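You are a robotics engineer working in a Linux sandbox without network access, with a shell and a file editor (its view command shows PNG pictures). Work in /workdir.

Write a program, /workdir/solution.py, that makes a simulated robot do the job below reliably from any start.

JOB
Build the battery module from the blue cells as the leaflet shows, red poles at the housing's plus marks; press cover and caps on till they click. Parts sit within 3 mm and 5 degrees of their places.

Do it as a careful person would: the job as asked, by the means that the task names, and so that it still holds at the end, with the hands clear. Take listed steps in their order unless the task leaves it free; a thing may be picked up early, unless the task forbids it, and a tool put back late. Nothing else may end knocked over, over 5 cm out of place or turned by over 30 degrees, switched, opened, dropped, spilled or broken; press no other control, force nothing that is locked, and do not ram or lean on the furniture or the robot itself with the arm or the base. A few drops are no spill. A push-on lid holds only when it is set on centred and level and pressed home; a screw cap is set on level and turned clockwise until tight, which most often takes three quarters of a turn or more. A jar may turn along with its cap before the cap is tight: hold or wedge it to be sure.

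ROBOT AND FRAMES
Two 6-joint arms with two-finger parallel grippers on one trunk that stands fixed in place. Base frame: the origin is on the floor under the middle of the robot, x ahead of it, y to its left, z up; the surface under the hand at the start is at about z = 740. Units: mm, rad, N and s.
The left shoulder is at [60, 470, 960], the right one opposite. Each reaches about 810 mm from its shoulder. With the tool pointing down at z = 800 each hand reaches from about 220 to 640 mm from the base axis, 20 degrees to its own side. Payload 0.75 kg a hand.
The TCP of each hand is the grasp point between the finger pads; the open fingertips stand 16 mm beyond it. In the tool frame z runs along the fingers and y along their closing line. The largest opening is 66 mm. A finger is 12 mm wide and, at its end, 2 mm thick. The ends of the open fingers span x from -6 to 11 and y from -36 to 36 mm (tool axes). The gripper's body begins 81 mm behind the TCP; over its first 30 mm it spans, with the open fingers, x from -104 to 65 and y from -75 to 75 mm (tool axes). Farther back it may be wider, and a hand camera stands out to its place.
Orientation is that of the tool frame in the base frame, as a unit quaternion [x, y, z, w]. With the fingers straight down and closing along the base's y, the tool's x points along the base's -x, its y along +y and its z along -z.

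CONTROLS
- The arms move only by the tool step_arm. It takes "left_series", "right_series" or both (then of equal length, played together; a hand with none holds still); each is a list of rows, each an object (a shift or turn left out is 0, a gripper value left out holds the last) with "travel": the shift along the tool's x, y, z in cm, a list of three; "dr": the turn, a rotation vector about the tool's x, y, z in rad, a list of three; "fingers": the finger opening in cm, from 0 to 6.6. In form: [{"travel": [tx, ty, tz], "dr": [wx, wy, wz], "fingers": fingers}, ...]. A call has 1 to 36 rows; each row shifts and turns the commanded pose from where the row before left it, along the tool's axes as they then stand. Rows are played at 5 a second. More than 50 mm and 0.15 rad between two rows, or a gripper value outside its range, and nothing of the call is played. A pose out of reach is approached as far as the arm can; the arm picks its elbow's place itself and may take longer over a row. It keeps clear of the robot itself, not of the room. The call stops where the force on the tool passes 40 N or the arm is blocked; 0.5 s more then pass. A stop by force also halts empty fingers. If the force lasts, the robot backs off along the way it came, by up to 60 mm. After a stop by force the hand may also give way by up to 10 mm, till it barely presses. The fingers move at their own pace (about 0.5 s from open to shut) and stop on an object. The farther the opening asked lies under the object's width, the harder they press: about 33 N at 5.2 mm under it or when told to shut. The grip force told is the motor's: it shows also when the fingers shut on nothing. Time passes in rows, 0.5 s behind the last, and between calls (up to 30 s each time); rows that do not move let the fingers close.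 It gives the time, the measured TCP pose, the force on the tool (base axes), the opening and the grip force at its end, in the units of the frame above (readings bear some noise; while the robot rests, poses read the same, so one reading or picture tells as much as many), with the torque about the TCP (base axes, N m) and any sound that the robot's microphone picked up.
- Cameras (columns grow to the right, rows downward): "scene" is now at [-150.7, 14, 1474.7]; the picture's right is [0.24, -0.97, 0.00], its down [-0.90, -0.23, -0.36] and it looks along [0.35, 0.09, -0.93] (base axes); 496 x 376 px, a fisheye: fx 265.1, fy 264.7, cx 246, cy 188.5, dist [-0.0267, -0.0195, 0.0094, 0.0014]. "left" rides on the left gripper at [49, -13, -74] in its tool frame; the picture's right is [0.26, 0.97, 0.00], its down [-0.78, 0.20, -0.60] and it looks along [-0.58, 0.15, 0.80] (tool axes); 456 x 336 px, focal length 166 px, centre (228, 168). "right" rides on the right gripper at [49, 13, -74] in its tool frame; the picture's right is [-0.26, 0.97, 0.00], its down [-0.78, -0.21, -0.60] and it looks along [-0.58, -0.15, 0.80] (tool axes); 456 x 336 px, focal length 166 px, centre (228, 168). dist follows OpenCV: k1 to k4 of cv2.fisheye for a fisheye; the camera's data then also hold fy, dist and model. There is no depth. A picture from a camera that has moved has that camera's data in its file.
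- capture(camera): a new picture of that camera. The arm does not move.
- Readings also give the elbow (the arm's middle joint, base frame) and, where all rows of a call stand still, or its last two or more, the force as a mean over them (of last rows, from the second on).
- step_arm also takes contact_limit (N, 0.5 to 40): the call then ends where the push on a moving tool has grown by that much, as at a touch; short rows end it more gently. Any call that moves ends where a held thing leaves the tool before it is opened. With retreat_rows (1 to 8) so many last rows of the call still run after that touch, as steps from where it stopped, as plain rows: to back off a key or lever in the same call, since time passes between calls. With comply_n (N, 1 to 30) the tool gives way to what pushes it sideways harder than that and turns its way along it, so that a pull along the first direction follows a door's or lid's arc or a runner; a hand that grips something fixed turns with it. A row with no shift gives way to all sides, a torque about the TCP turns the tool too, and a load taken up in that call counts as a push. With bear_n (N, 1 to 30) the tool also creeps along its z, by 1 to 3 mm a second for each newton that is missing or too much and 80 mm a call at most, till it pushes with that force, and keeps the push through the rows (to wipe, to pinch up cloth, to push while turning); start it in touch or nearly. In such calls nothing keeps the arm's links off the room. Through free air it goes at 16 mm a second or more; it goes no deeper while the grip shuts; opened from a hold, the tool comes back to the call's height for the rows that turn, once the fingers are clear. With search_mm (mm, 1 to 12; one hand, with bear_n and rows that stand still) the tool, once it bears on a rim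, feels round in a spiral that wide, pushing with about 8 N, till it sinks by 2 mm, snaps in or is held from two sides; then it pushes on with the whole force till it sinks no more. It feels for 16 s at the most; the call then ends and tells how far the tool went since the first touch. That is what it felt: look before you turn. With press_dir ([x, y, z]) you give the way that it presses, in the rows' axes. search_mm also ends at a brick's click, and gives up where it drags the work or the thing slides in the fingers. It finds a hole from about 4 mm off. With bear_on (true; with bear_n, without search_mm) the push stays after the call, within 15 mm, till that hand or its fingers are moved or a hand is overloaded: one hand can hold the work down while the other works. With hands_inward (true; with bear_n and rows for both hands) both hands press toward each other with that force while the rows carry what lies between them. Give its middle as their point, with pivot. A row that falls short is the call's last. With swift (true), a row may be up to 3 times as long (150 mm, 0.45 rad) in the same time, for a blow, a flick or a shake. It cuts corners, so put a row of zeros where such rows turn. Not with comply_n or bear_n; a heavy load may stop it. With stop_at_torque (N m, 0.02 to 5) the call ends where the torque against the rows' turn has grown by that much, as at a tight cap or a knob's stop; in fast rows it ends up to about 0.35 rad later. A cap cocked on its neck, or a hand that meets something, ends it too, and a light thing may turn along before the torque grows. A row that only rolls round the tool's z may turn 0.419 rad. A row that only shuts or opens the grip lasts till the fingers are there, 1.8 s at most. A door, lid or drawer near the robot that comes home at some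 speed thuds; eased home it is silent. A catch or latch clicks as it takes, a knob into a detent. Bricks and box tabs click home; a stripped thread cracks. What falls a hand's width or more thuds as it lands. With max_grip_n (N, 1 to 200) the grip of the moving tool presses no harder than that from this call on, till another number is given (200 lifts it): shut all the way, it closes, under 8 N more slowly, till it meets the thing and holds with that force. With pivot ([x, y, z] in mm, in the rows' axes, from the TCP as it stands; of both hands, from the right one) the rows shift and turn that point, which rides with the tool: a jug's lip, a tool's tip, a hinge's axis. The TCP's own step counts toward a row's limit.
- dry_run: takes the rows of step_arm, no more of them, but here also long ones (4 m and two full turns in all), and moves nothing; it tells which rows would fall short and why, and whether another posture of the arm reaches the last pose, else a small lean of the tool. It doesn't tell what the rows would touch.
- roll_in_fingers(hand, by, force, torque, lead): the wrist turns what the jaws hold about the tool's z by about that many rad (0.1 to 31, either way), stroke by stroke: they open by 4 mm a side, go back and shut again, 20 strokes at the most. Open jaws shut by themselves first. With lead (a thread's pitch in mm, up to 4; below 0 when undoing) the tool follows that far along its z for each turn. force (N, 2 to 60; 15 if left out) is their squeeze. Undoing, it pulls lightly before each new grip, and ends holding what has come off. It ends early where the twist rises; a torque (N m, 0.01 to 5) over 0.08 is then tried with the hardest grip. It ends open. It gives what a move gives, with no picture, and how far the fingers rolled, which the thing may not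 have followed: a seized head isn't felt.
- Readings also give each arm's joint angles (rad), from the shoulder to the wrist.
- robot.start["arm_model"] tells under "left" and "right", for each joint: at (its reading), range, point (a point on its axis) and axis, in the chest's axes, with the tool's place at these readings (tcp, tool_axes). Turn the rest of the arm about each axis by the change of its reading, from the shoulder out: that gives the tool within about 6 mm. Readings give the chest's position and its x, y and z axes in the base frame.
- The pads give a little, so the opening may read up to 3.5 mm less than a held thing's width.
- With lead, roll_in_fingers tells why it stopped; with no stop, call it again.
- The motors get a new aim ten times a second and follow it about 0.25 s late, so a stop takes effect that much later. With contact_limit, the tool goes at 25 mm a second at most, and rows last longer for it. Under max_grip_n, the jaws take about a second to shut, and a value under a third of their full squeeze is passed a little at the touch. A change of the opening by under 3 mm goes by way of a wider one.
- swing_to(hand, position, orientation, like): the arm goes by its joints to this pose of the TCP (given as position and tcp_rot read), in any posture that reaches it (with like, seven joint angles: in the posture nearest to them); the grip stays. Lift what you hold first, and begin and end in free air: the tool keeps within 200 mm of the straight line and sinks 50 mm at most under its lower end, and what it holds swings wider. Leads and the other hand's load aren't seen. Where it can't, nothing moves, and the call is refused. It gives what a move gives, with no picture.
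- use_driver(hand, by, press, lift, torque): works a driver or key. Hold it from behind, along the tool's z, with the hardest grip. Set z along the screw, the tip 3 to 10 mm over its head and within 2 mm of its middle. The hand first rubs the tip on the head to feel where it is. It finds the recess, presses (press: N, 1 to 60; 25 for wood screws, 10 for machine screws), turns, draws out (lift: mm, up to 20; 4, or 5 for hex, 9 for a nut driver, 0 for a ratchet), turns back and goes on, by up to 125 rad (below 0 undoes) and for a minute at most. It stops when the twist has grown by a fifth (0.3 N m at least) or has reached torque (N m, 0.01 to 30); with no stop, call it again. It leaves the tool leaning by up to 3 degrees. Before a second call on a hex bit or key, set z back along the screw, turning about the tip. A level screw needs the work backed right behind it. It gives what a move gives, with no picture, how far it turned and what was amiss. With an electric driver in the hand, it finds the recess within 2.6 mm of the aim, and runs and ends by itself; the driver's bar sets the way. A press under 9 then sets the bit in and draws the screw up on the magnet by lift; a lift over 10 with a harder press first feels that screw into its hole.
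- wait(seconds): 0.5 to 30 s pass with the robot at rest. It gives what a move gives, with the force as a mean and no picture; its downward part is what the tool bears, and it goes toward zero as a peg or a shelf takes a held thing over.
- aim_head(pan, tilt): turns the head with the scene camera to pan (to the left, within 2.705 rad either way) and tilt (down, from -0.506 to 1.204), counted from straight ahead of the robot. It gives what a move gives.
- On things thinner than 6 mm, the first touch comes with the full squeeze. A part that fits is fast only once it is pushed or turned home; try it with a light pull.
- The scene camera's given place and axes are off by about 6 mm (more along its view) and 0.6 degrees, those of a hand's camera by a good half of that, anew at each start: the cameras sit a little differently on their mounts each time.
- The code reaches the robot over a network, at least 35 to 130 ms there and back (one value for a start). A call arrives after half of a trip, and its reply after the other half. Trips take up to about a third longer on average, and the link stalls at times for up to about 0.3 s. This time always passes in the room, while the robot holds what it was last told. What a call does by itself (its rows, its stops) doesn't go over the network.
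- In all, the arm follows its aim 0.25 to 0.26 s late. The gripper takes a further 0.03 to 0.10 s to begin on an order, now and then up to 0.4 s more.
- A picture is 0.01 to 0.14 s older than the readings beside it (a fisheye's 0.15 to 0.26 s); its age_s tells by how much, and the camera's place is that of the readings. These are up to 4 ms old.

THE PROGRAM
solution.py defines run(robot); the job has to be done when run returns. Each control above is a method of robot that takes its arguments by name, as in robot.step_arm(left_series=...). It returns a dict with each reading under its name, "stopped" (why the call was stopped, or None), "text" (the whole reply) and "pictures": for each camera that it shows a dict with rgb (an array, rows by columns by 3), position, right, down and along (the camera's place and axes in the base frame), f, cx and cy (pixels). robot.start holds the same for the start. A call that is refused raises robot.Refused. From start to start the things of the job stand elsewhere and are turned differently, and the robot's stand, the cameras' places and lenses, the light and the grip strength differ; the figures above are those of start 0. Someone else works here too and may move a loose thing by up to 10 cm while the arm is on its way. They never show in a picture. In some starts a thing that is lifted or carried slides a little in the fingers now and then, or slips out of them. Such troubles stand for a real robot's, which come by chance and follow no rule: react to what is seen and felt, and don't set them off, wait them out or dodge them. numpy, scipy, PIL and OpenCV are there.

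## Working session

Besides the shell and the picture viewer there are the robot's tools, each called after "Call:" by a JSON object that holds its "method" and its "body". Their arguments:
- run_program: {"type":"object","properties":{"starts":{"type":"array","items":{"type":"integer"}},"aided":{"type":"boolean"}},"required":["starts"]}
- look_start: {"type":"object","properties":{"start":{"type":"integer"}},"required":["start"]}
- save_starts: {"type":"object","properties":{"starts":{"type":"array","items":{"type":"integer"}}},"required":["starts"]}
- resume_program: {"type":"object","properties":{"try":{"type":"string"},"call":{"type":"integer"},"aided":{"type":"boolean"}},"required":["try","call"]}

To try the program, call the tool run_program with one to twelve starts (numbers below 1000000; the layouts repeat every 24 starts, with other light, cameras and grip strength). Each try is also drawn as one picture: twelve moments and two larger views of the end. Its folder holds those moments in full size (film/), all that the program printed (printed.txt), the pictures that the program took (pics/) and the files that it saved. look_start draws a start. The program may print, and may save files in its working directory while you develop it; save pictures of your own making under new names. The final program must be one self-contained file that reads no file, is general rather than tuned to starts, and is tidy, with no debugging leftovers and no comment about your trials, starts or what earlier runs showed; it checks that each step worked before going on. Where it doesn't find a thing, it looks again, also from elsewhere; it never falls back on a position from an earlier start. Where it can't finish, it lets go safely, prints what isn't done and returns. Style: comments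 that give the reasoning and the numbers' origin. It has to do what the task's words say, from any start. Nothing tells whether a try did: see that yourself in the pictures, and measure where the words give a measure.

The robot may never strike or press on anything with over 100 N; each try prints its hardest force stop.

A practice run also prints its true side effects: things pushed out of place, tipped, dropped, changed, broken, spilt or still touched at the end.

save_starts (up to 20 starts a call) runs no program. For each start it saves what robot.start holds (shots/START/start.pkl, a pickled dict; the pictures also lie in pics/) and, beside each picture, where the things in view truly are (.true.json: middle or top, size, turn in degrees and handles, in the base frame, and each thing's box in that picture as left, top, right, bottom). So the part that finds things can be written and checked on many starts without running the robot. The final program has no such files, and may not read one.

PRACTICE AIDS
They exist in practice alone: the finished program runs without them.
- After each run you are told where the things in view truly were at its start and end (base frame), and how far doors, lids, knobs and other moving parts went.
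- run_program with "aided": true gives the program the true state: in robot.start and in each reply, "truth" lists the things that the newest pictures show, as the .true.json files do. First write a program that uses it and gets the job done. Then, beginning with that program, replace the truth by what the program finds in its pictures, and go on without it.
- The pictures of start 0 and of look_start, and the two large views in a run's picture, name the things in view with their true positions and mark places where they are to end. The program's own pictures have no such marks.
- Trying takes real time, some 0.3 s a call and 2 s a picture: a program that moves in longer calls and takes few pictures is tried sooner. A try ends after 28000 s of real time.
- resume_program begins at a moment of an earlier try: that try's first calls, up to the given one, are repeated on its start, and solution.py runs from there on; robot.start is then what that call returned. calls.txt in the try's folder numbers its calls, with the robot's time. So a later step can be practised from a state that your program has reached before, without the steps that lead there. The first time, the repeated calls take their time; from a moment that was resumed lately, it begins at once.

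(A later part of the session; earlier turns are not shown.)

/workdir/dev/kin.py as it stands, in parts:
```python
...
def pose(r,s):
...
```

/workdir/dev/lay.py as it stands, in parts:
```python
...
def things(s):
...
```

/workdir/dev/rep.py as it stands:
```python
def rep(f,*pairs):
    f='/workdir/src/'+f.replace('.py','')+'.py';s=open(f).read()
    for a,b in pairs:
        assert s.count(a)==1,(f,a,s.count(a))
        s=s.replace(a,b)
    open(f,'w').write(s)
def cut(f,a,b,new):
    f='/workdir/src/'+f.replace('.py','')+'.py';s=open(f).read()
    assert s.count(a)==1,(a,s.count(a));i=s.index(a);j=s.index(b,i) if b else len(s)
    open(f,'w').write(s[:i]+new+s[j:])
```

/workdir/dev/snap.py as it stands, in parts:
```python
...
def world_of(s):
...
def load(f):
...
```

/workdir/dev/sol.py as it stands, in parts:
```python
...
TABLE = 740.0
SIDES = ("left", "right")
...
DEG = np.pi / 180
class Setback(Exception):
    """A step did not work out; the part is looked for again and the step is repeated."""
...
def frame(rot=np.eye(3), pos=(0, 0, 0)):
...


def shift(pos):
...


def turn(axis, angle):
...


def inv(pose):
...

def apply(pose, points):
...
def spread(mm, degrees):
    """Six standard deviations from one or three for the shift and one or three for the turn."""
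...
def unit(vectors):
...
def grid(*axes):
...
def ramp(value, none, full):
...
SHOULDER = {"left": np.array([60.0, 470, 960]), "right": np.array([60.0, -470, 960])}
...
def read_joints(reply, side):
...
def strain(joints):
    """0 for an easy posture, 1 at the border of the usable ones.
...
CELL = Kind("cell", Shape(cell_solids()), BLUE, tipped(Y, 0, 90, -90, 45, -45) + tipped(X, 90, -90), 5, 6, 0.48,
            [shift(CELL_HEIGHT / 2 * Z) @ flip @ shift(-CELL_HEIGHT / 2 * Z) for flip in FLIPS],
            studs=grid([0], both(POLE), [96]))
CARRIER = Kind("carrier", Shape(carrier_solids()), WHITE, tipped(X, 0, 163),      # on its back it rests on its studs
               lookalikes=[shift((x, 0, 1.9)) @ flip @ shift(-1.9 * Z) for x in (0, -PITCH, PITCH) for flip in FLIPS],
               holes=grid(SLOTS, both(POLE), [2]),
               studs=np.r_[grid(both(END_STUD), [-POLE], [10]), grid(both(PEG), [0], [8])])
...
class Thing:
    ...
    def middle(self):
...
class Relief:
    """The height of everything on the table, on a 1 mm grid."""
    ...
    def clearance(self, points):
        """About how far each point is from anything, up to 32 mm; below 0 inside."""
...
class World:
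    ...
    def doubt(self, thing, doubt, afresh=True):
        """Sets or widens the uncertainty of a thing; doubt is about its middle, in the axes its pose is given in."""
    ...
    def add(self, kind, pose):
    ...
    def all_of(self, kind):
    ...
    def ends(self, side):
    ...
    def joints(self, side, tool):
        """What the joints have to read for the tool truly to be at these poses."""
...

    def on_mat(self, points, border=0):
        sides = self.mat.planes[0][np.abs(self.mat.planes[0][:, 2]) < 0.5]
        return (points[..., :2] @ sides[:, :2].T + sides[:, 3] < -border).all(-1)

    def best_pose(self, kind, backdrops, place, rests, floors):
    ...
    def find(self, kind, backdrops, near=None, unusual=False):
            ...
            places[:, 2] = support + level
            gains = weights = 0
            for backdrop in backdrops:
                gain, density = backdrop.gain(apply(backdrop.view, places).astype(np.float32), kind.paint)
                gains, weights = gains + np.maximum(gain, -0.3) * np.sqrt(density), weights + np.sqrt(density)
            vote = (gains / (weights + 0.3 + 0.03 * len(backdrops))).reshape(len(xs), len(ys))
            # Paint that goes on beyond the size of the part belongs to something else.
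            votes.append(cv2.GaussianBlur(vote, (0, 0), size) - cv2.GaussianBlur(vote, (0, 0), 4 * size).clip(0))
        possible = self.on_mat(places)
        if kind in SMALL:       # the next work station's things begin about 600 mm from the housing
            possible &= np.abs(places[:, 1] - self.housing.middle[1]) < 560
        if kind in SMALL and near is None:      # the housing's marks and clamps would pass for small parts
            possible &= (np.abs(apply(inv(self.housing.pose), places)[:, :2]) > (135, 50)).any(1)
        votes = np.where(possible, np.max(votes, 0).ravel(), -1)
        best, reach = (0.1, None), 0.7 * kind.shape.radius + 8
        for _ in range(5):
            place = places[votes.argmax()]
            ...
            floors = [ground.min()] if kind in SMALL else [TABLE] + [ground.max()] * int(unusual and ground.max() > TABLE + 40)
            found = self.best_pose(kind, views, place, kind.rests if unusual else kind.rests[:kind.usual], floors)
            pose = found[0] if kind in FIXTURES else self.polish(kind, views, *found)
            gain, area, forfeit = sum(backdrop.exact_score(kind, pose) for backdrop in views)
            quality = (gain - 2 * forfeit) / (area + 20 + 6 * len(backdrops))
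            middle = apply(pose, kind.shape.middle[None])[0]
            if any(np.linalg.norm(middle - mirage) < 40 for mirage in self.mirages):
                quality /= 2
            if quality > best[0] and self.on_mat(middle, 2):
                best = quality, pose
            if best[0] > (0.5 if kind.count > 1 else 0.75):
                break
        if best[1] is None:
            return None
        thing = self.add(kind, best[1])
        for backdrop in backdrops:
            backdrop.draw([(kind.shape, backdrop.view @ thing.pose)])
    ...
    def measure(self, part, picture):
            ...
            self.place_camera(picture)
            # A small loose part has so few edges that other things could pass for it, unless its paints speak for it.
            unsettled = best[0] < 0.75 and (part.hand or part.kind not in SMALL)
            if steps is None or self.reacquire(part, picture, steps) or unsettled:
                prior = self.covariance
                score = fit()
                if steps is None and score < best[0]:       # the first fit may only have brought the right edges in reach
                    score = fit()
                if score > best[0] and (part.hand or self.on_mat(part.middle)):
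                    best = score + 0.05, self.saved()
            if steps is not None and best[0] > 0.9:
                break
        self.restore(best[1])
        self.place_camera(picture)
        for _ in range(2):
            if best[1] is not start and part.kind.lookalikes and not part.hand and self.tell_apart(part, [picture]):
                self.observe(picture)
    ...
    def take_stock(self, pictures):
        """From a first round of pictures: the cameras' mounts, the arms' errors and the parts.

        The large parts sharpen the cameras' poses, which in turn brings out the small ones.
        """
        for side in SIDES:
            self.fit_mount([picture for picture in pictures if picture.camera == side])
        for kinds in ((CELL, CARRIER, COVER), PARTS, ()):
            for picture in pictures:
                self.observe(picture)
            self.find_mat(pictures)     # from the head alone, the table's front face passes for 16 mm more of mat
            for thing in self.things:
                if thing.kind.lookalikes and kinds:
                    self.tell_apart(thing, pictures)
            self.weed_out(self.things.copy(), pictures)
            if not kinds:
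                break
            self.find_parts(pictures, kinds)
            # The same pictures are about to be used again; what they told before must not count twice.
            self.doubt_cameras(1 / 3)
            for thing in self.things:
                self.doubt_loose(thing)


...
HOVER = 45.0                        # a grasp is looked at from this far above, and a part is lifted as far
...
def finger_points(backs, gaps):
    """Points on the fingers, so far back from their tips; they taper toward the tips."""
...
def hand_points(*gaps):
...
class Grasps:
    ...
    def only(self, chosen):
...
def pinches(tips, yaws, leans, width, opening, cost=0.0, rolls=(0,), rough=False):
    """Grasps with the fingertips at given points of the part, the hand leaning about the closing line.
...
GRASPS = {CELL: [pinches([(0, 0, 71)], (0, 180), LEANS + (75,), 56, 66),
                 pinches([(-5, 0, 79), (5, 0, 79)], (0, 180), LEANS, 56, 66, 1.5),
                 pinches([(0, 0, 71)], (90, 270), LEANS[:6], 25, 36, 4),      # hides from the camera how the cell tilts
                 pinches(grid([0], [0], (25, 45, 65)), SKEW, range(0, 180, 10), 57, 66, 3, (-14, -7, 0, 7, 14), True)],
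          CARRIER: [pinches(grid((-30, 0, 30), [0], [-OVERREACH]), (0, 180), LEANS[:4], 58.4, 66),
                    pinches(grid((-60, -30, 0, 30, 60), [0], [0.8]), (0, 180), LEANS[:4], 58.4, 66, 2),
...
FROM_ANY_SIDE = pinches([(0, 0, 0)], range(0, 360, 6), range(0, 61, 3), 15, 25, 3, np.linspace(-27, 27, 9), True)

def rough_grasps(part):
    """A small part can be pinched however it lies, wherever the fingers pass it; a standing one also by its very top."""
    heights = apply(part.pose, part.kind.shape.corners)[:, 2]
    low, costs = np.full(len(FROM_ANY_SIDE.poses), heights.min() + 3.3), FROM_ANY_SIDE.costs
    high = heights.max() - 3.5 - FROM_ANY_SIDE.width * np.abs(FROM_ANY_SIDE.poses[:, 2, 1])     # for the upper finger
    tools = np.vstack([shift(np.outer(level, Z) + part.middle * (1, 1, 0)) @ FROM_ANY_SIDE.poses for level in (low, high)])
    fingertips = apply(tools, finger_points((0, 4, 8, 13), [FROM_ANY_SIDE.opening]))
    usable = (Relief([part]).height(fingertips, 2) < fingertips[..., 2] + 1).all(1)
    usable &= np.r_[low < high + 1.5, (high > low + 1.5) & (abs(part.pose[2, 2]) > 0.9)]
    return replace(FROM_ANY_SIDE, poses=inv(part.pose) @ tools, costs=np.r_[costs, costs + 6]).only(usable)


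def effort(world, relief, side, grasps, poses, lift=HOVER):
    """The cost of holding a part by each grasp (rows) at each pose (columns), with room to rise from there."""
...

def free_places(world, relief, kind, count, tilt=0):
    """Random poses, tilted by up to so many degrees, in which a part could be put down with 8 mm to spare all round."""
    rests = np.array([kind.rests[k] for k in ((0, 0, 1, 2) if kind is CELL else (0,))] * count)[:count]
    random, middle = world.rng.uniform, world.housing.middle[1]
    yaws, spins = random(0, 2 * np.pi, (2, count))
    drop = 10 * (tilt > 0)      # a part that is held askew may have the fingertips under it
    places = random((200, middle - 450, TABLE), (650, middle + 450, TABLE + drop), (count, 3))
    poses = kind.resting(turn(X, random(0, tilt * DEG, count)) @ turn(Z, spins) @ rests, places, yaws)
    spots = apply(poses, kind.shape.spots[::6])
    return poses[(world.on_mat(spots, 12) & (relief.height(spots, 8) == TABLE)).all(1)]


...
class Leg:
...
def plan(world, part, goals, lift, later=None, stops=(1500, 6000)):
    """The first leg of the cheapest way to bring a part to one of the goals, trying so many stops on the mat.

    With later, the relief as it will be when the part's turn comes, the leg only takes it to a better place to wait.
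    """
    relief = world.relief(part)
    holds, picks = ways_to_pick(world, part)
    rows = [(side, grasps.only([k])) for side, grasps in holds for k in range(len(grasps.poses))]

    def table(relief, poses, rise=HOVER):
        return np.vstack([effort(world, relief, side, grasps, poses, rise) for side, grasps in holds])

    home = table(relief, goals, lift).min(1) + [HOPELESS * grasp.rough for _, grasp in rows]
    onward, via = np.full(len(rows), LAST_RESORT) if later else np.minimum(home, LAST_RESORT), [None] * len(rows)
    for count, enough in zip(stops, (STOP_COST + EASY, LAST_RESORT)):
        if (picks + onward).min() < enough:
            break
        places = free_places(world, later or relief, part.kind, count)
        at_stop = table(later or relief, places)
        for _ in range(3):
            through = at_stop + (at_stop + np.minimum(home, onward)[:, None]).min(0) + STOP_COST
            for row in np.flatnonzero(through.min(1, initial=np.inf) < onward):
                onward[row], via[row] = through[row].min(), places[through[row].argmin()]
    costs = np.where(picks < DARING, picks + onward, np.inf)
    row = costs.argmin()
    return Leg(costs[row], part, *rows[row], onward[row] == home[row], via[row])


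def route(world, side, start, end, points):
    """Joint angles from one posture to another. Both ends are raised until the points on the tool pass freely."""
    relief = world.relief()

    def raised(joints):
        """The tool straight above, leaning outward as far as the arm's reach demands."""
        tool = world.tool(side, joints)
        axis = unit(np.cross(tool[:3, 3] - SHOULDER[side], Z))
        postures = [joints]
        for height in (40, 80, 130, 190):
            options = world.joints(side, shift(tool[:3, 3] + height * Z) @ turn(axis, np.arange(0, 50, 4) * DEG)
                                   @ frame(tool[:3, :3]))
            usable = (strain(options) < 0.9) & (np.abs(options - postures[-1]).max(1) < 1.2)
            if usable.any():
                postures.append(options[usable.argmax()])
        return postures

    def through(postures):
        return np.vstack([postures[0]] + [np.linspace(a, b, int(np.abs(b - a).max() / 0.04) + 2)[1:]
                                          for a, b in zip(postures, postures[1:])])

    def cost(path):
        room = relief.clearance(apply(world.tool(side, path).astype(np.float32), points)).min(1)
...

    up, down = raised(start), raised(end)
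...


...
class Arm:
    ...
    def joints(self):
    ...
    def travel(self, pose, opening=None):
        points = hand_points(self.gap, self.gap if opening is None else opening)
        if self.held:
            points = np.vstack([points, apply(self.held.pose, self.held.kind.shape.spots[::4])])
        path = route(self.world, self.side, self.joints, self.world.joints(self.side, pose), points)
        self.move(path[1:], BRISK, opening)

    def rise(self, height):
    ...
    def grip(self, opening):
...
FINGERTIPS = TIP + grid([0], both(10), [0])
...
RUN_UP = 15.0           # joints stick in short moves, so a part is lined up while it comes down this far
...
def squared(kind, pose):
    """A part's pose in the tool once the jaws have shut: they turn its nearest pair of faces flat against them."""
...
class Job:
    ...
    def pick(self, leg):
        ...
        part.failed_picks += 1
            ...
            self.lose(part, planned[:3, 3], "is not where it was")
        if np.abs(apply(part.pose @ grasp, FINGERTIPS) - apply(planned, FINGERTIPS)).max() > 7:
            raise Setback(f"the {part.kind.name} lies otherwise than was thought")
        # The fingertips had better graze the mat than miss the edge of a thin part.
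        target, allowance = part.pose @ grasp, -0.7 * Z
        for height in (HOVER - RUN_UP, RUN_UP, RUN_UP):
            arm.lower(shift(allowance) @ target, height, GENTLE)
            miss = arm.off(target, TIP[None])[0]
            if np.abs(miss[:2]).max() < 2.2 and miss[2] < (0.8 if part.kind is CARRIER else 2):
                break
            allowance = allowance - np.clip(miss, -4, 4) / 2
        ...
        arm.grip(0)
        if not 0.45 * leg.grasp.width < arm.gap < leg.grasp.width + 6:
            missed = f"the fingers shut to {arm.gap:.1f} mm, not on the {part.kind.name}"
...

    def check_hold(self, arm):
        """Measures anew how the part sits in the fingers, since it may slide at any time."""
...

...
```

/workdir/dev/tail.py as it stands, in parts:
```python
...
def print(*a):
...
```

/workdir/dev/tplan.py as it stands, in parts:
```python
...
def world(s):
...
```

View /tmp/m.png

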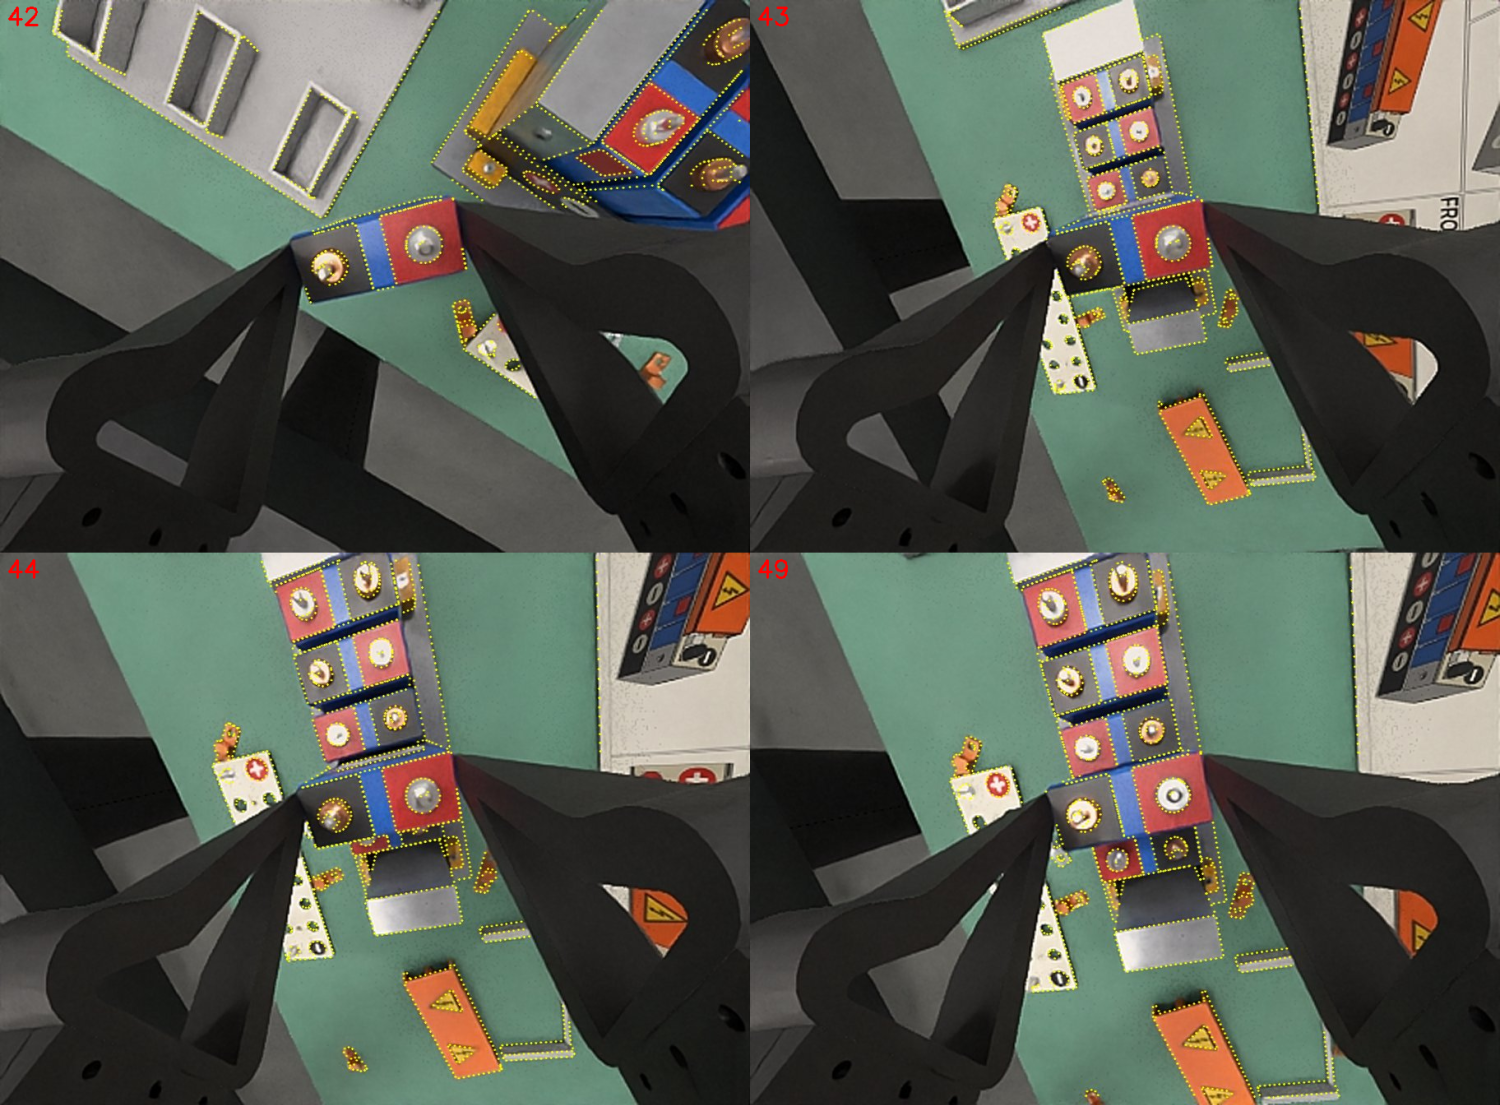

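```bash
cd /workdir/dev && cp sol.py sol_old.py && cat > /tmp/e.py <<'E'
from rep import *
rep('d_world',
('''    def on_mat(self, points, border=0):
        sides = self.mat.planes[0][np.abs(self.mat.planes[0][:, 2]) < 0.5]
        return (points[..., :2] @ sides[:, :2].T + sides[:, 3] < -border).all(-1)
''','''    def inset(self, points):
        """How far inside the mat's edge each point lies."""
        sides = self.mat.planes[0][np.abs(self.mat.planes[0][:, 2]) < 0.5]
        return -(points[..., :2] @ sides[:, :2].T + sides[:, 3]).max(-1)
'''),
('possible = self.on_mat(places)','possible = self.inset(places) > 0'),
('self.on_mat(middle, 2):','self.inset(middle) > 2:'),
('self.on_mat(part.middle)):','self.inset(part.middle) > 0):'))
rep('e_plans',
('''    return poses[(world.on_mat(spots, 12) & (relief.height(spots, 8) == TABLE)).all(1)]
''','''    free = ((world.inset(spots) > 12) & (relief.height(spots, 8) == TABLE)).all(1)
    return poses[free & (world.inset(places) > 65)]
'''),
('''def rough_grasps(part):
''','''def passes(part, grasps):
    """Whether the open fingers of each grasp come down past the part itself with 2 mm to spare."""
    fingertips = apply(part.pose @ grasps.poses, finger_points((0, 4, 8, 13), [grasps.opening]))
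    return (Relief([part]).height(fingertips, 2) < fingertips[..., 2] + 1).all(1)


def rough_grasps(part):
'''),
('''    fingertips = apply(tools, finger_points((0, 4, 8, 13), [FROM_ANY_SIDE.opening]))
    usable = (Relief([part]).height(fingertips, 2) < fingertips[..., 2] + 1).all(1)
    usable &= np.r_[low < high + 1.5, (high > low + 1.5) & (abs(part.pose[2, 2]) > 0.9)]
    return replace(FROM_ANY_SIDE, poses=inv(part.pose) @ tools, costs=np.r_[costs, costs + 6]).only(usable)
''','''    grasps = replace(FROM_ANY_SIDE, poses=inv(part.pose) @ tools, costs=np.r_[costs, costs + 6])
    return grasps.only(passes(part, grasps) & np.r_[low < high + 1.5, (high > low + 1.5) & (abs(part.pose[2, 2]) > 0.9)])
'''),
('''        for side in SIDES:
            efforts = effort(world, relief, side, grasps, part.pose[None])[:, 0]
''','''        snug = 10 * ~passes(part, grasps) if grasps.rough else 0
        for side in SIDES:
            efforts = effort(world, relief, side, grasps, part.pose[None])[:, 0] + snug
'''))
cut('e_plans','def route(world',None,'''def route(world, side, start, end, gaps, held):
    """Joint angles from one posture to another, on which the hand, with these gaps, and what it holds pass freely.

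    Either end may be raised first. A held part also tries detours that keep it low and away from the table's edge.
    """
    relief, points = world.relief(), hand_points(*gaps)
    if held:
        points = np.vstack([points, apply(held.pose, held.kind.shape.spots[::4])]).astype(np.float32)

    def raised(joints):
        """The tool straight above, leaning outward as far as the arm's reach demands."""
        tool = world.tool(side, joints)
        axis = unit(np.cross(tool[:3, 3] - SHOULDER[side], Z))
        postures = [joints]
        for height in (40, 80, 130, 190):
            options = world.joints(side, shift(tool[:3, 3] + height * Z) @ turn(axis, np.arange(0, 50, 4) * DEG)
                                   @ frame(tool[:3, :3]))
            usable = (strain(options) < 0.9) & (np.abs(options - postures[-1]).max(1) < 1.2)
            if usable.any():
                postures.append(options[usable.argmax()])
        return postures

    def detours(count):
        """Random postures round the straight way; the tool's turn may be ahead of its travel or behind."""
        turned, travelled = world.rng.uniform(0, 1, (2, count, 1))
        between, (first, last) = start + turned * (end - start), world.tool(side, np.array([start, end]))[:, :3, 3]
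        places = first + travelled * (last - first) + world.rng.normal(0, (50, 50, 30), (count, 3))
        postures = world.joints(side, frame(world.tool(side, between)[:, :3, :3], places))
        return postures[(strain(postures) < 0.8) & (np.abs(postures - between).max(1) < 1)]

    def through(postures):
        return np.vstack([postures[0]] + [np.linspace(a, b, int(np.abs(b - a).max() / 0.04) + 2)[1:]
                                          for a, b in zip(postures, postures[1:])])

    def cost(path):
        tools = world.tool(side, path)
        room = relief.clearance(apply(tools.astype(np.float32), points)).min(1)
        costs = 0.02 + ramp(room, 30, 0) ** 2 + 20 * (room < 0)
        if held:    # a part that slips out tumbles aside by about a third of its fall, a long one farther
            middles = apply(tools, held.middle[None])[:, 0]
            fall = middles[:, 2] - TABLE
            scatter = 0.35 * fall + 0.3 * held.kind.shape.radius + 10
            costs += 0.4 * np.exp(-0.5 * (world.inset(middles).clip(0) / scatter) ** 2) + fall / 5000
        return costs.sum()

    ups, downs = ([postures[:count + 1] for count in range(len(postures))] for postures in (raised(start), raised(end)))
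    ways = [up + down[::-1] for up, down in product(ups, downs)]
    for posture in detours(150) if held else ():
        up, down = (ends[world.rng.integers(min(len(ends), 2))] for ends in (ups, downs))
        ways.append(up + [posture] + down[::-1])
    return min(map(through, ways), key=cost)
''')
rep('f_arms',
('''        points = hand_points(self.gap, self.gap if opening is None else opening)
        if self.held:
            points = np.vstack([points, apply(self.held.pose, self.held.kind.shape.spots[::4])])
        path = route(self.world, self.side, self.joints, self.world.joints(self.side, pose), points)
''','''        gaps = self.gap, self.gap if opening is None else opening
        path = route(self.world, self.side, self.joints, self.world.joints(self.side, pose), gaps, self.held)
'''))
E
PYTHONPATH=. python3 /tmp/e.py && cat ../src/*.py > sol.py && cat > t22.py <<'E'
# old and new routes for recorded carries
from snap import *
import sol_old,time,sys
tot=[]
for run in sys.argv[1].split(','):
  fs=sorted(glob.glob(f'/workdir/runs/{run}/snap*.pkl'));prev=None
  for f in fs:
    s=pickle.load(open(f,'rb'));th=s['things'][s['part']]
    if prev and th[3] and prev['things'][prev['part']][3]==th[3] and th[0] in('cell','carrier','cover','copper strap'):
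        a,b=(read_joints(x['reply'],s['side']) for x in(prev,s))
        if np.abs(a-b).max()>0.5:
            w=world_of(s);held=w.things[s['part']];gap=s['reply'][s['side']+'_finger_gap'];side=s['side']
            pts=np.vstack([hand_points(gap),apply(held.pose,held.kind.shape.spots[::4])])
            old=sol_old.route(w,side,a,b,pts);t=time.time();new=route(w,side,a,b,(gap,),held);t=time.time()-t
            rel=w.relief();o=[]
            for path in(old,new):
                T=w.tool(side,path);room=rel.clearance(apply(T,pts)).min(1);m=apply(T,held.middle[None])[:,0];fall=m[:,2]-TABLE
                risk=np.exp(-.5*(w.inset(m).clip(0)/(0.35*fall+.3*held.kind.shape.radius+10))**2)
                o+=[len(path),room[4:-4].min(),fall.mean(),risk.max(),risk.sum()]
            tot.append(o+[t])
            if o[3]>.25 or o[6]<o[1]-4: print(f[-15:-4],th[0][:6],'n %d room %.0f h %.0f risk %.2f %.1f -> n %d room %.0f h %.0f risk %.2f %.1f'%tuple(o),'t%.1f'%t,flush=True)
    prev=s
print(np.round(np.mean(tot,0),2).tolist())
E
export OMP_NUM_THREADS=1; python3 t22.py 020_start173,020_start166,020_start168 > /tmp/o1 & python3 t22.py 020_start170,020_start164,020_start191 > /tmp/o2; wait; cat /tmp/o1 /tmp/o2
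```

```text
173/snap008 cell n 31 room 32 h 217 risk 0.25 3.5 -> n 31 room 28 h 150 risk 0.10 0.5 t0.2
173/snap014 cell n 39 room 32 h 222 risk 0.62 11.7 -> n 41 room 21 h 163 risk 0.14 2.1 t0.3
173/snap022 cell n 93 room 30 h 176 risk 0.48 24.9 -> n 87 room 25 h 158 risk 0.48 21.8 t0.5
173/snap053 cell n 109 room 18 h 138 risk 0.52 16.8 -> n 116 room 6 h 63 risk 0.08 2.7 t0.9
173/snap057 cell n 52 room 30 h 104 risk 0.36 9.5 -> n 49 room 32 h 92 risk 0.12 2.2 t0.4
173/snap061 cell n 36 room 26 h 154 risk 0.13 2.2 -> n 36 room 18 h 133 risk 0.13 1.3 t0.3
173/snap067 carrie n 26 room 32 h 173 risk 0.32 2.5 -> n 21 room 32 h 144 risk 0.08 0.8 t0.2
173/snap072 copper n 56 room 32 h 118 risk 0.04 0.3 -> n 55 room 25 h 89 risk 0.04 0.1 t0.4
173/snap077 copper n 34 room 32 h 171 risk 0.17 1.5 -> n 29 room 25 h 132 risk 0.01 0.1 t0.3
173/snap082 copper n 88 room 31 h 152 risk 0.44 11.6 -> n 82 room 27 h 129 risk 0.44 11.1 t0.6
173/snap092 copper n 103 room 30 h 164 risk 0.21 12.0 -> n 97 room 18 h 93 risk 0.08 5.5 t0.7
166/snap015 cell n 43 room 32 h 181 risk 0.91 13.9 -> n 37 room 18 h 121 risk 0.82 3.9 t0.3
166/snap019 cell n 116 room 32 h 188 risk 0.90 48.7 -> n 108 room 10 h 207 risk 0.80 13.9 t0.7
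166/snap025 cell n 51 room 32 h 142 risk 0.40 9.9 -> n 47 room 18 h 106 risk 0.25 1.6 t0.3
166/snap030 cell n 30 room 27 h 179 risk 0.53 7.3 -> n 29 room 18 h 183 risk 0.41 4.9 t0.2
166/snap036 cell n 66 room 29 h 183 risk 0.74 15.3 -> n 57 room 32 h 131 risk 0.65 5.6 t0.3
166/snap040 cell n 25 room 30 h 175 risk 0.72 9.0 -> n 15 room 12 h 166 risk 0.49 3.1 t0.2
166/snap046 cell n 84 room 32 h 90 risk 1.00 26.2 -> n 84 room 32 h 89 risk 1.00 12.2 t0.5
166/snap050 cell n 66 room 29 h 170 risk 0.73 16.9 -> n 56 room 20 h 113 risk 0.31 2.4 t0.3
166/snap060 carrie n 47 room 32 h 150 risk 0.91 20.0 -> n 39 room 9 h 124 risk 0.83 9.3 t0.3
166/snap065 copper n 45 room 32 h 120 risk 0.04 0.2 -> n 43 room 24 h 100 risk 0.02 0.1 t0.3
166/snap070 copper n 56 room 32 h 158 risk 0.45 7.5 -> n 52 room 18 h 89 risk 0.17 4.3 t0.3
166/snap075 copper n 83 room 29 h 143 risk 0.31 7.9 -> n 78 room 12 h 74 risk 0.03 2.0 t0.4
166/snap100 cover n 33 room 32 h 170 risk 0.26 3.3 -> n 32 room 28 h 129 risk 0.09 0.6 t0.2
168/snap003 cell n 66 room 32 h 194 risk 0.38 9.8 -> n 61 room 25 h 178 risk 0.38 8.2 t0.4
168/snap015 cell n 127 room 32 h 202 risk 0.13 9.8 -> n 127 room 22 h 192 risk 0.11 5.9 t0.7
168/snap027 cell n 32 room 31 h 169 risk 0.11 0.6 -> n 29 room 22 h 158 risk 0.11 0.6 t0.3
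168/snap044 carrie n 64 room 27 h 179 risk 0.32 8.0 -> n 55 room 12 h 93 risk 0.14 1.6 t0.3
168/snap049 copper n 33 room 27 h 136 risk 0.29 2.9 -> n 28 room 32 h 120 risk 0.13 2.2 t0.3
168/snap054 copper n 60 room 28 h 142 risk 0.48 8.5 -> n 56 room 32 h 116 risk 0.13 4.6 t0.6
168/snap059 copper n 54 room 31 h 142 risk 0.52 8.3 -> n 49 room 30 h 108 risk 0.13 5.0 t0.4
168/snap064 copper n 33 room 32 h 158 risk 0.04 0.4 -> n 32 room 20 h 128 risk 0.04 0.2 t0.3
168/snap086 cover n 63 room 31 h 153 risk 0.63 6.9 -> n 49 room 18 h 113 risk 0.63 3.9 t0.3
[58.19, 29.49, 161.44, 0.36, 8.15, 55.0, 23.47, 129.97, 0.23, 3.46, 0.38]
170/snap009 cell n 40 room 31 h 176 risk 0.24 3.8 -> n 40 room 25 h 179 risk 0.16 2.9 t0.3
170/snap015 cell n 97 room 32 h 119 risk 0.78 15.8 -> n 107 room 26 h 105 risk 0.78 3.0 t0.7
170/snap019 cell n 126 room 32 h 189 risk 0.88 51.0 -> n 118 room 12 h 207 risk 0.76 15.1 t0.9
170/snap025 cell n 98 room 32 h 115 risk 0.85 26.4 -> n 100 room 24 h 104 risk 0.78 11.8 t0.9
170/snap029 cell n 89 room 29 h 185 risk 0.90 39.0 -> n 78 room 18 h 149 risk 0.80 16.8 t0.4
170/snap039 cell n 47 room 30 h 167 risk 0.61 6.9 -> n 39 room 21 h 102 risk 0.38 1.9 t0.3
170/snap043 cell n 137 room 32 h 195 risk 0.46 29.5 -> n 134 room 8 h 209 risk 0.21 16.4 t0.8
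170/snap058 cell n 98 room 26 h 155 risk 0.22 3.4 -> n 98 room 18 h 136 risk 0.22 2.9 t0.7
170/snap064 cell n 88 room 32 h 137 risk 0.59 11.1 -> n 88 room 12 h 83 risk 0.30 1.2 t0.6
170/snap068 cell n 79 room 32 h 171 risk 0.58 29.0 -> n 71 room 18 h 100 risk 0.54 22.9 t0.5
170/snap073 cell n 134 room 32 h 192 risk 0.44 26.4 -> n 135 room 22 h 195 risk 0.31 23.5 t0.8
170/snap081 carrie n 37 room 32 h 177 risk 0.83 19.8 -> n 31 room 24 h 134 risk 0.48 9.4 t0.2
170/snap086 copper n 92 room 32 h 177 risk 0.30 6.4 -> n 86 room 17 h 108 risk 0.30 3.5 t0.4
170/snap091 copper n 132 room 32 h 173 risk 0.33 14.1 -> n 120 room 24 h 123 risk 0.24 7.8 t0.7
170/snap096 copper n 40 room 32 h 141 risk 0.52 6.3 -> n 35 room 12 h 147 risk 0.12 0.8 t0.3
164/snap019 cell n 61 room 32 h 172 risk 0.27 3.5 -> n 57 room 22 h 154 risk 0.13 1.6 t0.3
164/snap025 cell n 97 room 32 h 195 risk 0.38 19.5 -> n 86 room 12 h 146 risk 0.13 5.9 t0.5
164/snap031 cell n 52 room 32 h 228 risk 0.92 29.5 -> n 53 room 32 h 171 risk 0.71 7.6 t0.3
164/snap037 cell n 36 room 32 h 140 risk 0.84 10.9 -> n 42 room 28 h 143 risk 0.77 7.8 t0.2
164/snap041 cell n 68 room 32 h 145 risk 0.84 17.5 -> n 65 room 16 h 126 risk 0.77 12.5 t0.3
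164/snap044 cell n 47 room 32 h 204 risk 0.49 8.5 -> n 37 room 18 h 143 risk 0.11 1.4 t0.3
164/snap050 carrie n 70 room 30 h 181 risk 0.77 21.5 -> n 69 room 18 h 180 risk 0.48 12.5 t0.4
164/snap055 copper n 23 room 32 h 143 risk 0.55 3.4 -> n 19 room 29 h 130 risk 0.31 1.8 t0.2
164/snap061 copper n 30 room 32 h 151 risk 0.27 2.6 -> n 29 room 21 h 129 risk 0.20 1.6 t0.2
164/snap066 copper n 107 room 32 h 147 risk 0.10 1.4 -> n 100 room 25 h 58 risk 0.01 0.0 t0.5
164/snap071 copper n 52 room 29 h 147 risk 0.87 17.0 -> n 57 room 23 h 116 risk 0.47 5.7 t0.3
164/snap091 cover n 39 room 32 h 161 risk 0.33 4.8 -> n 39 room 18 h 141 risk 0.19 2.9 t0.4
191/snap003 copper n 57 room 32 h 109 risk 0.53 4.8 -> n 64 room 23 h 128 risk 0.12 0.8 t0.4
191/snap007 cell n 114 room 28 h 233 risk 0.34 12.5 -> n 106 room 18 h 139 risk 0.11 1.7 t0.9
191/snap013 cell n 71 room 32 h 187 risk 0.18 4.4 -> n 66 room 23 h 146 risk 0.11 1.4 t0.4
191/snap031 cell n 41 room 30 h 183 risk 0.94 18.0 -> n 41 room 18 h 108 risk 0.83 6.0 t0.4
191/snap035 cell n 51 room 31 h 183 risk 0.91 22.8 -> n 51 room 18 h 195 risk 0.82 16.1 t0.4
191/snap051 cell n 68 room 30 h 152 risk 0.06 1.0 -> n 70 room 25 h 104 risk 0.09 0.4 t0.6
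191/snap061 carrie n 23 room 32 h 136 risk 0.78 9.6 -> n 16 room 15 h 123 risk 0.61 4.4 t0.2
191/snap071 copper n 52 room 32 h 155 risk 0.84 12.9 -> n 56 room 24 h 121 risk 0.38 2.1 t0.3
191/snap076 copper n 75 room 32 h 134 risk 0.10 1.1 -> n 68 room 22 h 85 risk 0.04 0.2 t0.6
191/snap081 copper n 55 room 32 h 176 risk 0.58 10.0 -> n 46 room 17 h 121 risk 0.11 1.6 t0.4
191/snap086 copper n 83 room 32 h 157 risk 0.18 10.8 -> n 76 room 18 h 91 risk 0.16 6.0 t0.5
191/snap101 cover n 34 room 32 h 159 risk 0.12 2.2 -> n 29 room 24 h 145 risk 0.12 1.4 t0.3
[66.5, 30.48, 163.18, 0.44, 11.03, 63.92, 21.66, 137.05, 0.3, 5.09, 0.43]
```

```bash
cd /workdir/dev && cat > /tmp/e.py <<'E'
from rep import *
rep('e_plans',
('''        costs = 0.02 + ramp(room, 30, 0) ** 2 + 20 * (room < 0)
        if held:    # a part that slips out tumbles aside by about a third of its fall, a long one farther
            middles = apply(tools, held.middle[None])[:, 0]
            fall = middles[:, 2] - TABLE
            scatter = 0.35 * fall + 0.3 * held.kind.shape.radius + 10
            costs += 0.4 * np.exp(-0.5 * (world.inset(middles).clip(0) / scatter) ** 2) + fall / 5000
''','''        costs = 0.02 + ramp(room, 30, 0) ** 2 + 12 * ramp(room, 18, 0) ** 2 + 20 * (room < 0)
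        if held:
            poses = tools @ held.pose
            costs += 0.4 * fall_risk(world, held.kind, poses) + (poses[:, 2, 3] - TABLE) / 5000
'''),
('''def free_places(''','''def fall_risk(world, kind, poses):
    """From 0 to 1, how near a part that slips out at these poses comes to falling off the table.

    It tumbles aside by about a third of its fall, a long one farther.
    """
    middles = apply(poses, kind.shape.middle[None])[:, 0]
    scatter = 0.35 * (middles[:, 2] - TABLE) + 0.3 * kind.shape.radius + 10
    return np.exp(-0.5 * (world.inset(middles).clip(0) / scatter) ** 2)


def free_places('''),
('(world.inset(places) > 65)]','(world.inset(places) > 50)]'),
('''        at_stop = table(later or relief, places)
''','''        at_stop = table(later or relief, places) + 2 * fall_risk(world, part.kind, shift(HOVER * Z) @ places)
'''))
rep('g_job',
('''        if np.abs(apply(part.pose @ grasp, FINGERTIPS) - apply(planned, FINGERTIPS)).max() > 7:
            raise Setback(f"the {part.kind.name} lies otherwise than was thought")
        # The fingertips had better graze the mat than miss the edge of a thin part.
        target, allowance = part.pose @ grasp, -0.7 * Z
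''','''        target = part.pose @ grasp
        if (np.abs(apply(target, FINGERTIPS) - apply(planned, FINGERTIPS)).max() > 7
                or strain(self.world.joints(arm.side, target)) > 1.3):
            raise Setback(f"the {part.kind.name} lies otherwise than was thought")
        try:
            self.take_hold(arm, leg, target)
        except Setback:
            self.world.mishaps.append(target)
            arm.grip(leg.grasp.opening)
            arm.rise(max(target[2, 3] + HOVER - arm.tool[2, 3], RUN_UP))
            raise
        part.pose, part.hand, arm.held = squared(part.kind, inv(arm.tool) @ part.pose), arm.side, part
        part.failed_picks, arm.opening = 0, min(max(leg.grasp.opening, arm.gap + 5), 66)
        self.world.doubt(part, spread((1, 0.5, 1), (1.5, 3, 1.5)))
        arm.rise(HOVER)
        self.check_hold(arm)
        return arm

    def take_hold(self, arm, leg, target):
        """Lowers the open fingers round a part and shuts them."""
        part, allowance = leg.part, -0.7 * Z    # they had better graze the mat than miss the edge of a thin part
'''),
('''            if np.abs(miss[:2]).max() < 2.2 and miss[2] < (0.8 if part.kind is CARRIER else 2):
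''','''            if np.abs(miss[:2]).max() < 2.2 and miss[2] < (0.8 if part.kind is CARRIER else 2) or miss[2] > 20:
'''))
cut('g_job','''        if not 0.45 * leg.grasp.width < arm.gap''','    def check_hold','''        if not 0.45 * leg.grasp.width < arm.gap < leg.grasp.width + (7.5 if leg.grasp.rough else 6):
            raise Setback(f"the fingers shut to {arm.gap:.1f} mm, not on the {part.kind.name}")

''')
E
PYTHONPATH=. python3 /tmp/e.py && cat ../src/*.py > sol.py && sed -n '/def pick/,/def check_hold/p' ../src/g_job.py; export OMP_NUM_THREADS=1; python3 t22.py 020_start173,020_start166,020_start168 > /tmp/o1 & python3 t22.py 020_start170,020_start164,020_start191 > /tmp/o2; wait; tail -qn1 /tmp/o1 /tmp/o2; cat /tmp/o1 /tmp/o2 | awk '$(NF-5)<17'; ./all.sh tjob.py 260
```

```text
    def pick(self, leg):
        arm, part, grasp = self.use(leg.side), leg.part, leg.grasp.poses[0]
        part.failed_picks += 1
        if part.failed_picks > 4:
            self.world.mirages.append(part.middle)
            self.lose(part, None, "may not be there at all")
        planned = part.pose @ grasp
        arm.travel(shift(HOVER * Z) @ planned, leg.grasp.opening)
        if not self.look(arm, part):
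            self.lose(part, planned[:3, 3], "is not where it was")
        target = part.pose @ grasp
        if (np.abs(apply(target, FINGERTIPS) - apply(planned, FINGERTIPS)).max() > 7
                or strain(self.world.joints(arm.side, target)) > 1.3):
            raise Setback(f"the {part.kind.name} lies otherwise than was thought")
        try:
            self.take_hold(arm, leg, target)
        except Setback:
            self.world.mishaps.append(target)
            arm.grip(leg.grasp.opening)
            arm.rise(max(target[2, 3] + HOVER - arm.tool[2, 3], RUN_UP))
            raise
        part.pose, part.hand, arm.held = squared(part.kind, inv(arm.tool) @ part.pose), arm.side, part
        part.failed_picks, arm.opening = 0, min(max(leg.grasp.opening, arm.gap + 5), 66)
        self.world.doubt(part, spread((1, 0.5, 1), (1.5, 3, 1.5)))
        arm.rise(HOVER)
        self.check_hold(arm)
        return arm

    def take_hold(self, arm, leg, target):
        """Lowers the open fingers round a part and shuts them."""
        part, allowance = leg.part, -0.7 * Z    # they had better graze the mat than miss the edge of a thin part
        for height in (HOVER - RUN_UP, RUN_UP, RUN_UP):
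            arm.lower(shift(allowance) @ target, height, GENTLE)
            miss = arm.off(target, TIP[None])[0]
            if np.abs(miss[:2]).max() < 2.2 and miss[2] < (0.8 if part.kind is CARRIER else 2) or miss[2] > 20:
                break
            allowance = allowance - np.clip(miss, -4, 4) / 2
        # A rough grasp will do as long as the fingertips get past the part's top.
        spare = apply(part.pose, part.kind.shape.corners)[:, 2].max() - 3 - apply(target, TIP[None])[0, 2]
        if np.abs(miss[:2]).max() > 4.5 or miss[2] > max(4.5, spare * leg.grasp.rough):
            raise Setback(f"the fingers don't get down to the {part.kind.name}")
        arm.grip(0)
        if not 0.45 * leg.grasp.width < arm.gap < leg.grasp.width + (7.5 if leg.grasp.rough else 6):
            raise Setback(f"the fingers shut to {arm.gap:.1f} mm, not on the {part.kind.name}")

    def check_hold(self, arm):
[58.19, 29.49, 161.44, 0.36, 8.15, 55.91, 24.99, 134.89, 0.25, 4.35, 0.45]
[66.5, 30.48, 163.18, 0.44, 11.03, 64.36, 23.09, 137.24, 0.31, 5.52, 0.47]
48 14s l12 l0 l12 l0 l12 l l12 r30D l0 l12 l12 r38 r30 l45 r12 r38 l22 r22
49 15s [cop[572  91]l~] [sil[609 207]l~] l12 l22 l30 l12 l22 l r22 r30D l12 l30 r30 r45 r45 l0 l30 r30 l0 r22
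50 20s r55 l38 l r22 l l38 l r22 [cel[644 332]l~:19] r r12 r12 r30 r12 r12 r30x r12x r38 r45 r12 r38 r22
51 17s [sil[585  79]l~] l12 l0 l12 l0 l0 l12 r l0 l0 l30 l30 rx l12 rx l12 l12 l22 l38 l22 l22
52 14s l12 l22 l30 l12 l22 l l38 r0 r30 r12 r12 r30x r38 l12 l38 r22 r38 r22
53 19s [sil[397 -27]r~] [red[610 -44]r] l22 l38 r0 l38 l r12 l r12 r12D r30 r22 r12 r22 r12 r30 r12 r12 r38 r38
54 15s [car[600 -59]r~:15] l12 l22 l30 l12 l22 [cel[289 388]l~:19] l r22 r30 l12 r45 r30 r38 r30 l0 r12 r38 l38 r22
55 18s l12 l22 l30 l12 [cel[257 230]l~:18] l l22 [cel[606 165]l~:18] l r22 r r22 l30x r22 r12 r22 r12 r30 l45 r22 l0 r0
56 15s l12 l22 l30 l12 l22 l r22 l22 l12x r45 r30 r38 r30 r~ l0 r12 r38 l0 l38
57 21s [cop[608 -16]r~] l22 l38 l r0 l38 l r22 lx r12 r12D l30 r22 r12 r38x r22 l22 r0 r12 l22 l r0
58 20s [cov[660 -92]r~] l22 l38 l r30 l38 l r38 [cel[682 198]l~:25] r r30 r r30 l30 r45 r38x r45x r22 r l22 r12 r38 l22 r55
59 21s [cop[ 609 -120]r~] [cop[575  17]l~:130] l22 l38 l r12 l38 l45 lx r12 r12D r30 r22 r12 r22 l38 r~ l12 r12 r12 l22 r22
60 20s r38 l38 l r12 l38 l r22 l r12 r12D r38 r22 r12 r30 r12 l12 r12 r22 l22 l r0
61 17s [red[575  44]l~:15] l12 l30 r38 l22 l38 l r22 r30D l22 r30 r22 l12 r22 r45 r12 r30 l0 r22
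62 14s [cop[ 694 -304]r~] l12 l22 l30 l12 l22 l38 r12 l12 r22 r12 l12 l38x l12 r12 r12 l38 r0
63 17s [cop[545  49]l~] l12 l0 l12 l0 l0 [cel[249 415]l~:18] l l22 r30D l12 l0 r30 l12x r22 l0 l12 r38 l22 l22
64 20s [cop[554 -41]r~] [sil[562 113]l~] [red[523   9]l] l12 l12 l22 l0 l12 l l22 r22D l12 l12 r12 r30 r12 l0 r12 r22 l0 r0
65 18s [sil[613 -42]r~] l22 l38 l r12 l38 r38 [cel[656 348]l~:18] r r0 r12D r30 r22 r12 r12 r0 l12 r0 r12 r38 r0
66 20s [cop[608 -31]r~] l22 l38 l r12 l38 l r12 l~ r12 r12D r30 r22 r12 l22 r12x l12 r0 r12 r38 r55
67 18s [cop[579 -81]r] l22 l38 l r12 l38 l r12 l r12 r12 r30 r22 r12 r22 r38x l12 r12 r22 l22 r22
68 15s [sil[543  50]l~] l12 l0 l12 l0 l0 [cel[595 303]l~:17] l l12 r30 l0 l30x r30 l30x r45x l12 l12 r30 l22 l22
69 21s [sil[ 674 -123]r~] [sil[588 114]l~] l12 l0 l12 l0 l12 l12 r l22 l0 l0 rx l12 rx l12 rx l12 l12 l12 r l30 l22 l22
70 17s r45 l38 l r22 l l38 l r12 [cel[273 291]l~:18] r r12 r22 r30 r22 r12 r12 r30 r30 r12 r12 l22 r0
Setback: no copper strap is to be seen
71 20s [cop[604  -8]r~:18] l12 l22 l30 l38 l l22 [cel[760 303]l~:25] r22 l22 l12x r38 r30 r38 r FAIL copper strap l12 r22 l22 r l0 r22
```

```bash
cd /workdir/dev && cat > /tmp/t.py <<'E'
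from tplan import *
import sol
extra=pinches(grid([0],[0],(45,70)),np.add.outer((90,270),np.arange(-30,31,10)).ravel(),range(0,100,10),31,58,3,(-7,0,7),True)
for n in range(48,72):
    w=world(n)
    for c in w.all_of(CELL):
        rel=Relief([t for t in w.things if t is c or t.kind is not CELL and 0==0 and t is not c and True][:0]+[t for t in w.things if t.kind is not CELL])
        o=[]
        for g in GRASPS[CELL]+[extra]:
            sn=10*~passes(c,g) if g.rough else 0
            o.append(min((effort(w,rel,s,g,c.pose[None])[:,0]+sn).min() for s in SIDES))
        if min(o[:3])>4: print(n,c.middle.round(),'up %.2f'%c.pose[2,2],np.array(o))
E
cp /tmp/t.py t23.py; OMP_NUM_THREADS=1 python3 t23.py
```

```text
50 [644. 332. 754.] up -0.00 [ 291.69  299.2  1847.99    4.25  913.16]
54 [289. 388. 752.] up -0.00 [ 153.66  152.84 1264.3     4.28  860.17]
55 [257. 230. 752.] up -0.05 [ 176.42  167.88 1217.32    4.22  905.91]
55 [606. 165. 753.] up -0.00 [ 294.04  302.78 1895.41    4.62 1117.74]
58 [682. 198. 752.] up -0.00 [ 290.55  298.98 1867.83    6.19 1391.3 ]
63 [249. 415. 751.] up -0.03 [ 155.24  162.02 1234.95    4.61  915.23]
65 [656. 348. 754.] up 0.02 [ 288.68  294.77 1839.16    3.75  900.45]
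66 [294. 276. 753.] up -0.01 [ 111.99  152.67 1219.11    2.55  887.26]
68 [595. 303. 754.] up -0.04 [ 300.19  310.35 1874.51    4.22 1035.61]
70 [273. 291. 753.] up -0.03 [ 154.66  162.49 1214.66    3.3   835.03]
71 [760. 303. 789.] up 1.00 [194.47 191.5  121.36  13.91   2.44]
```

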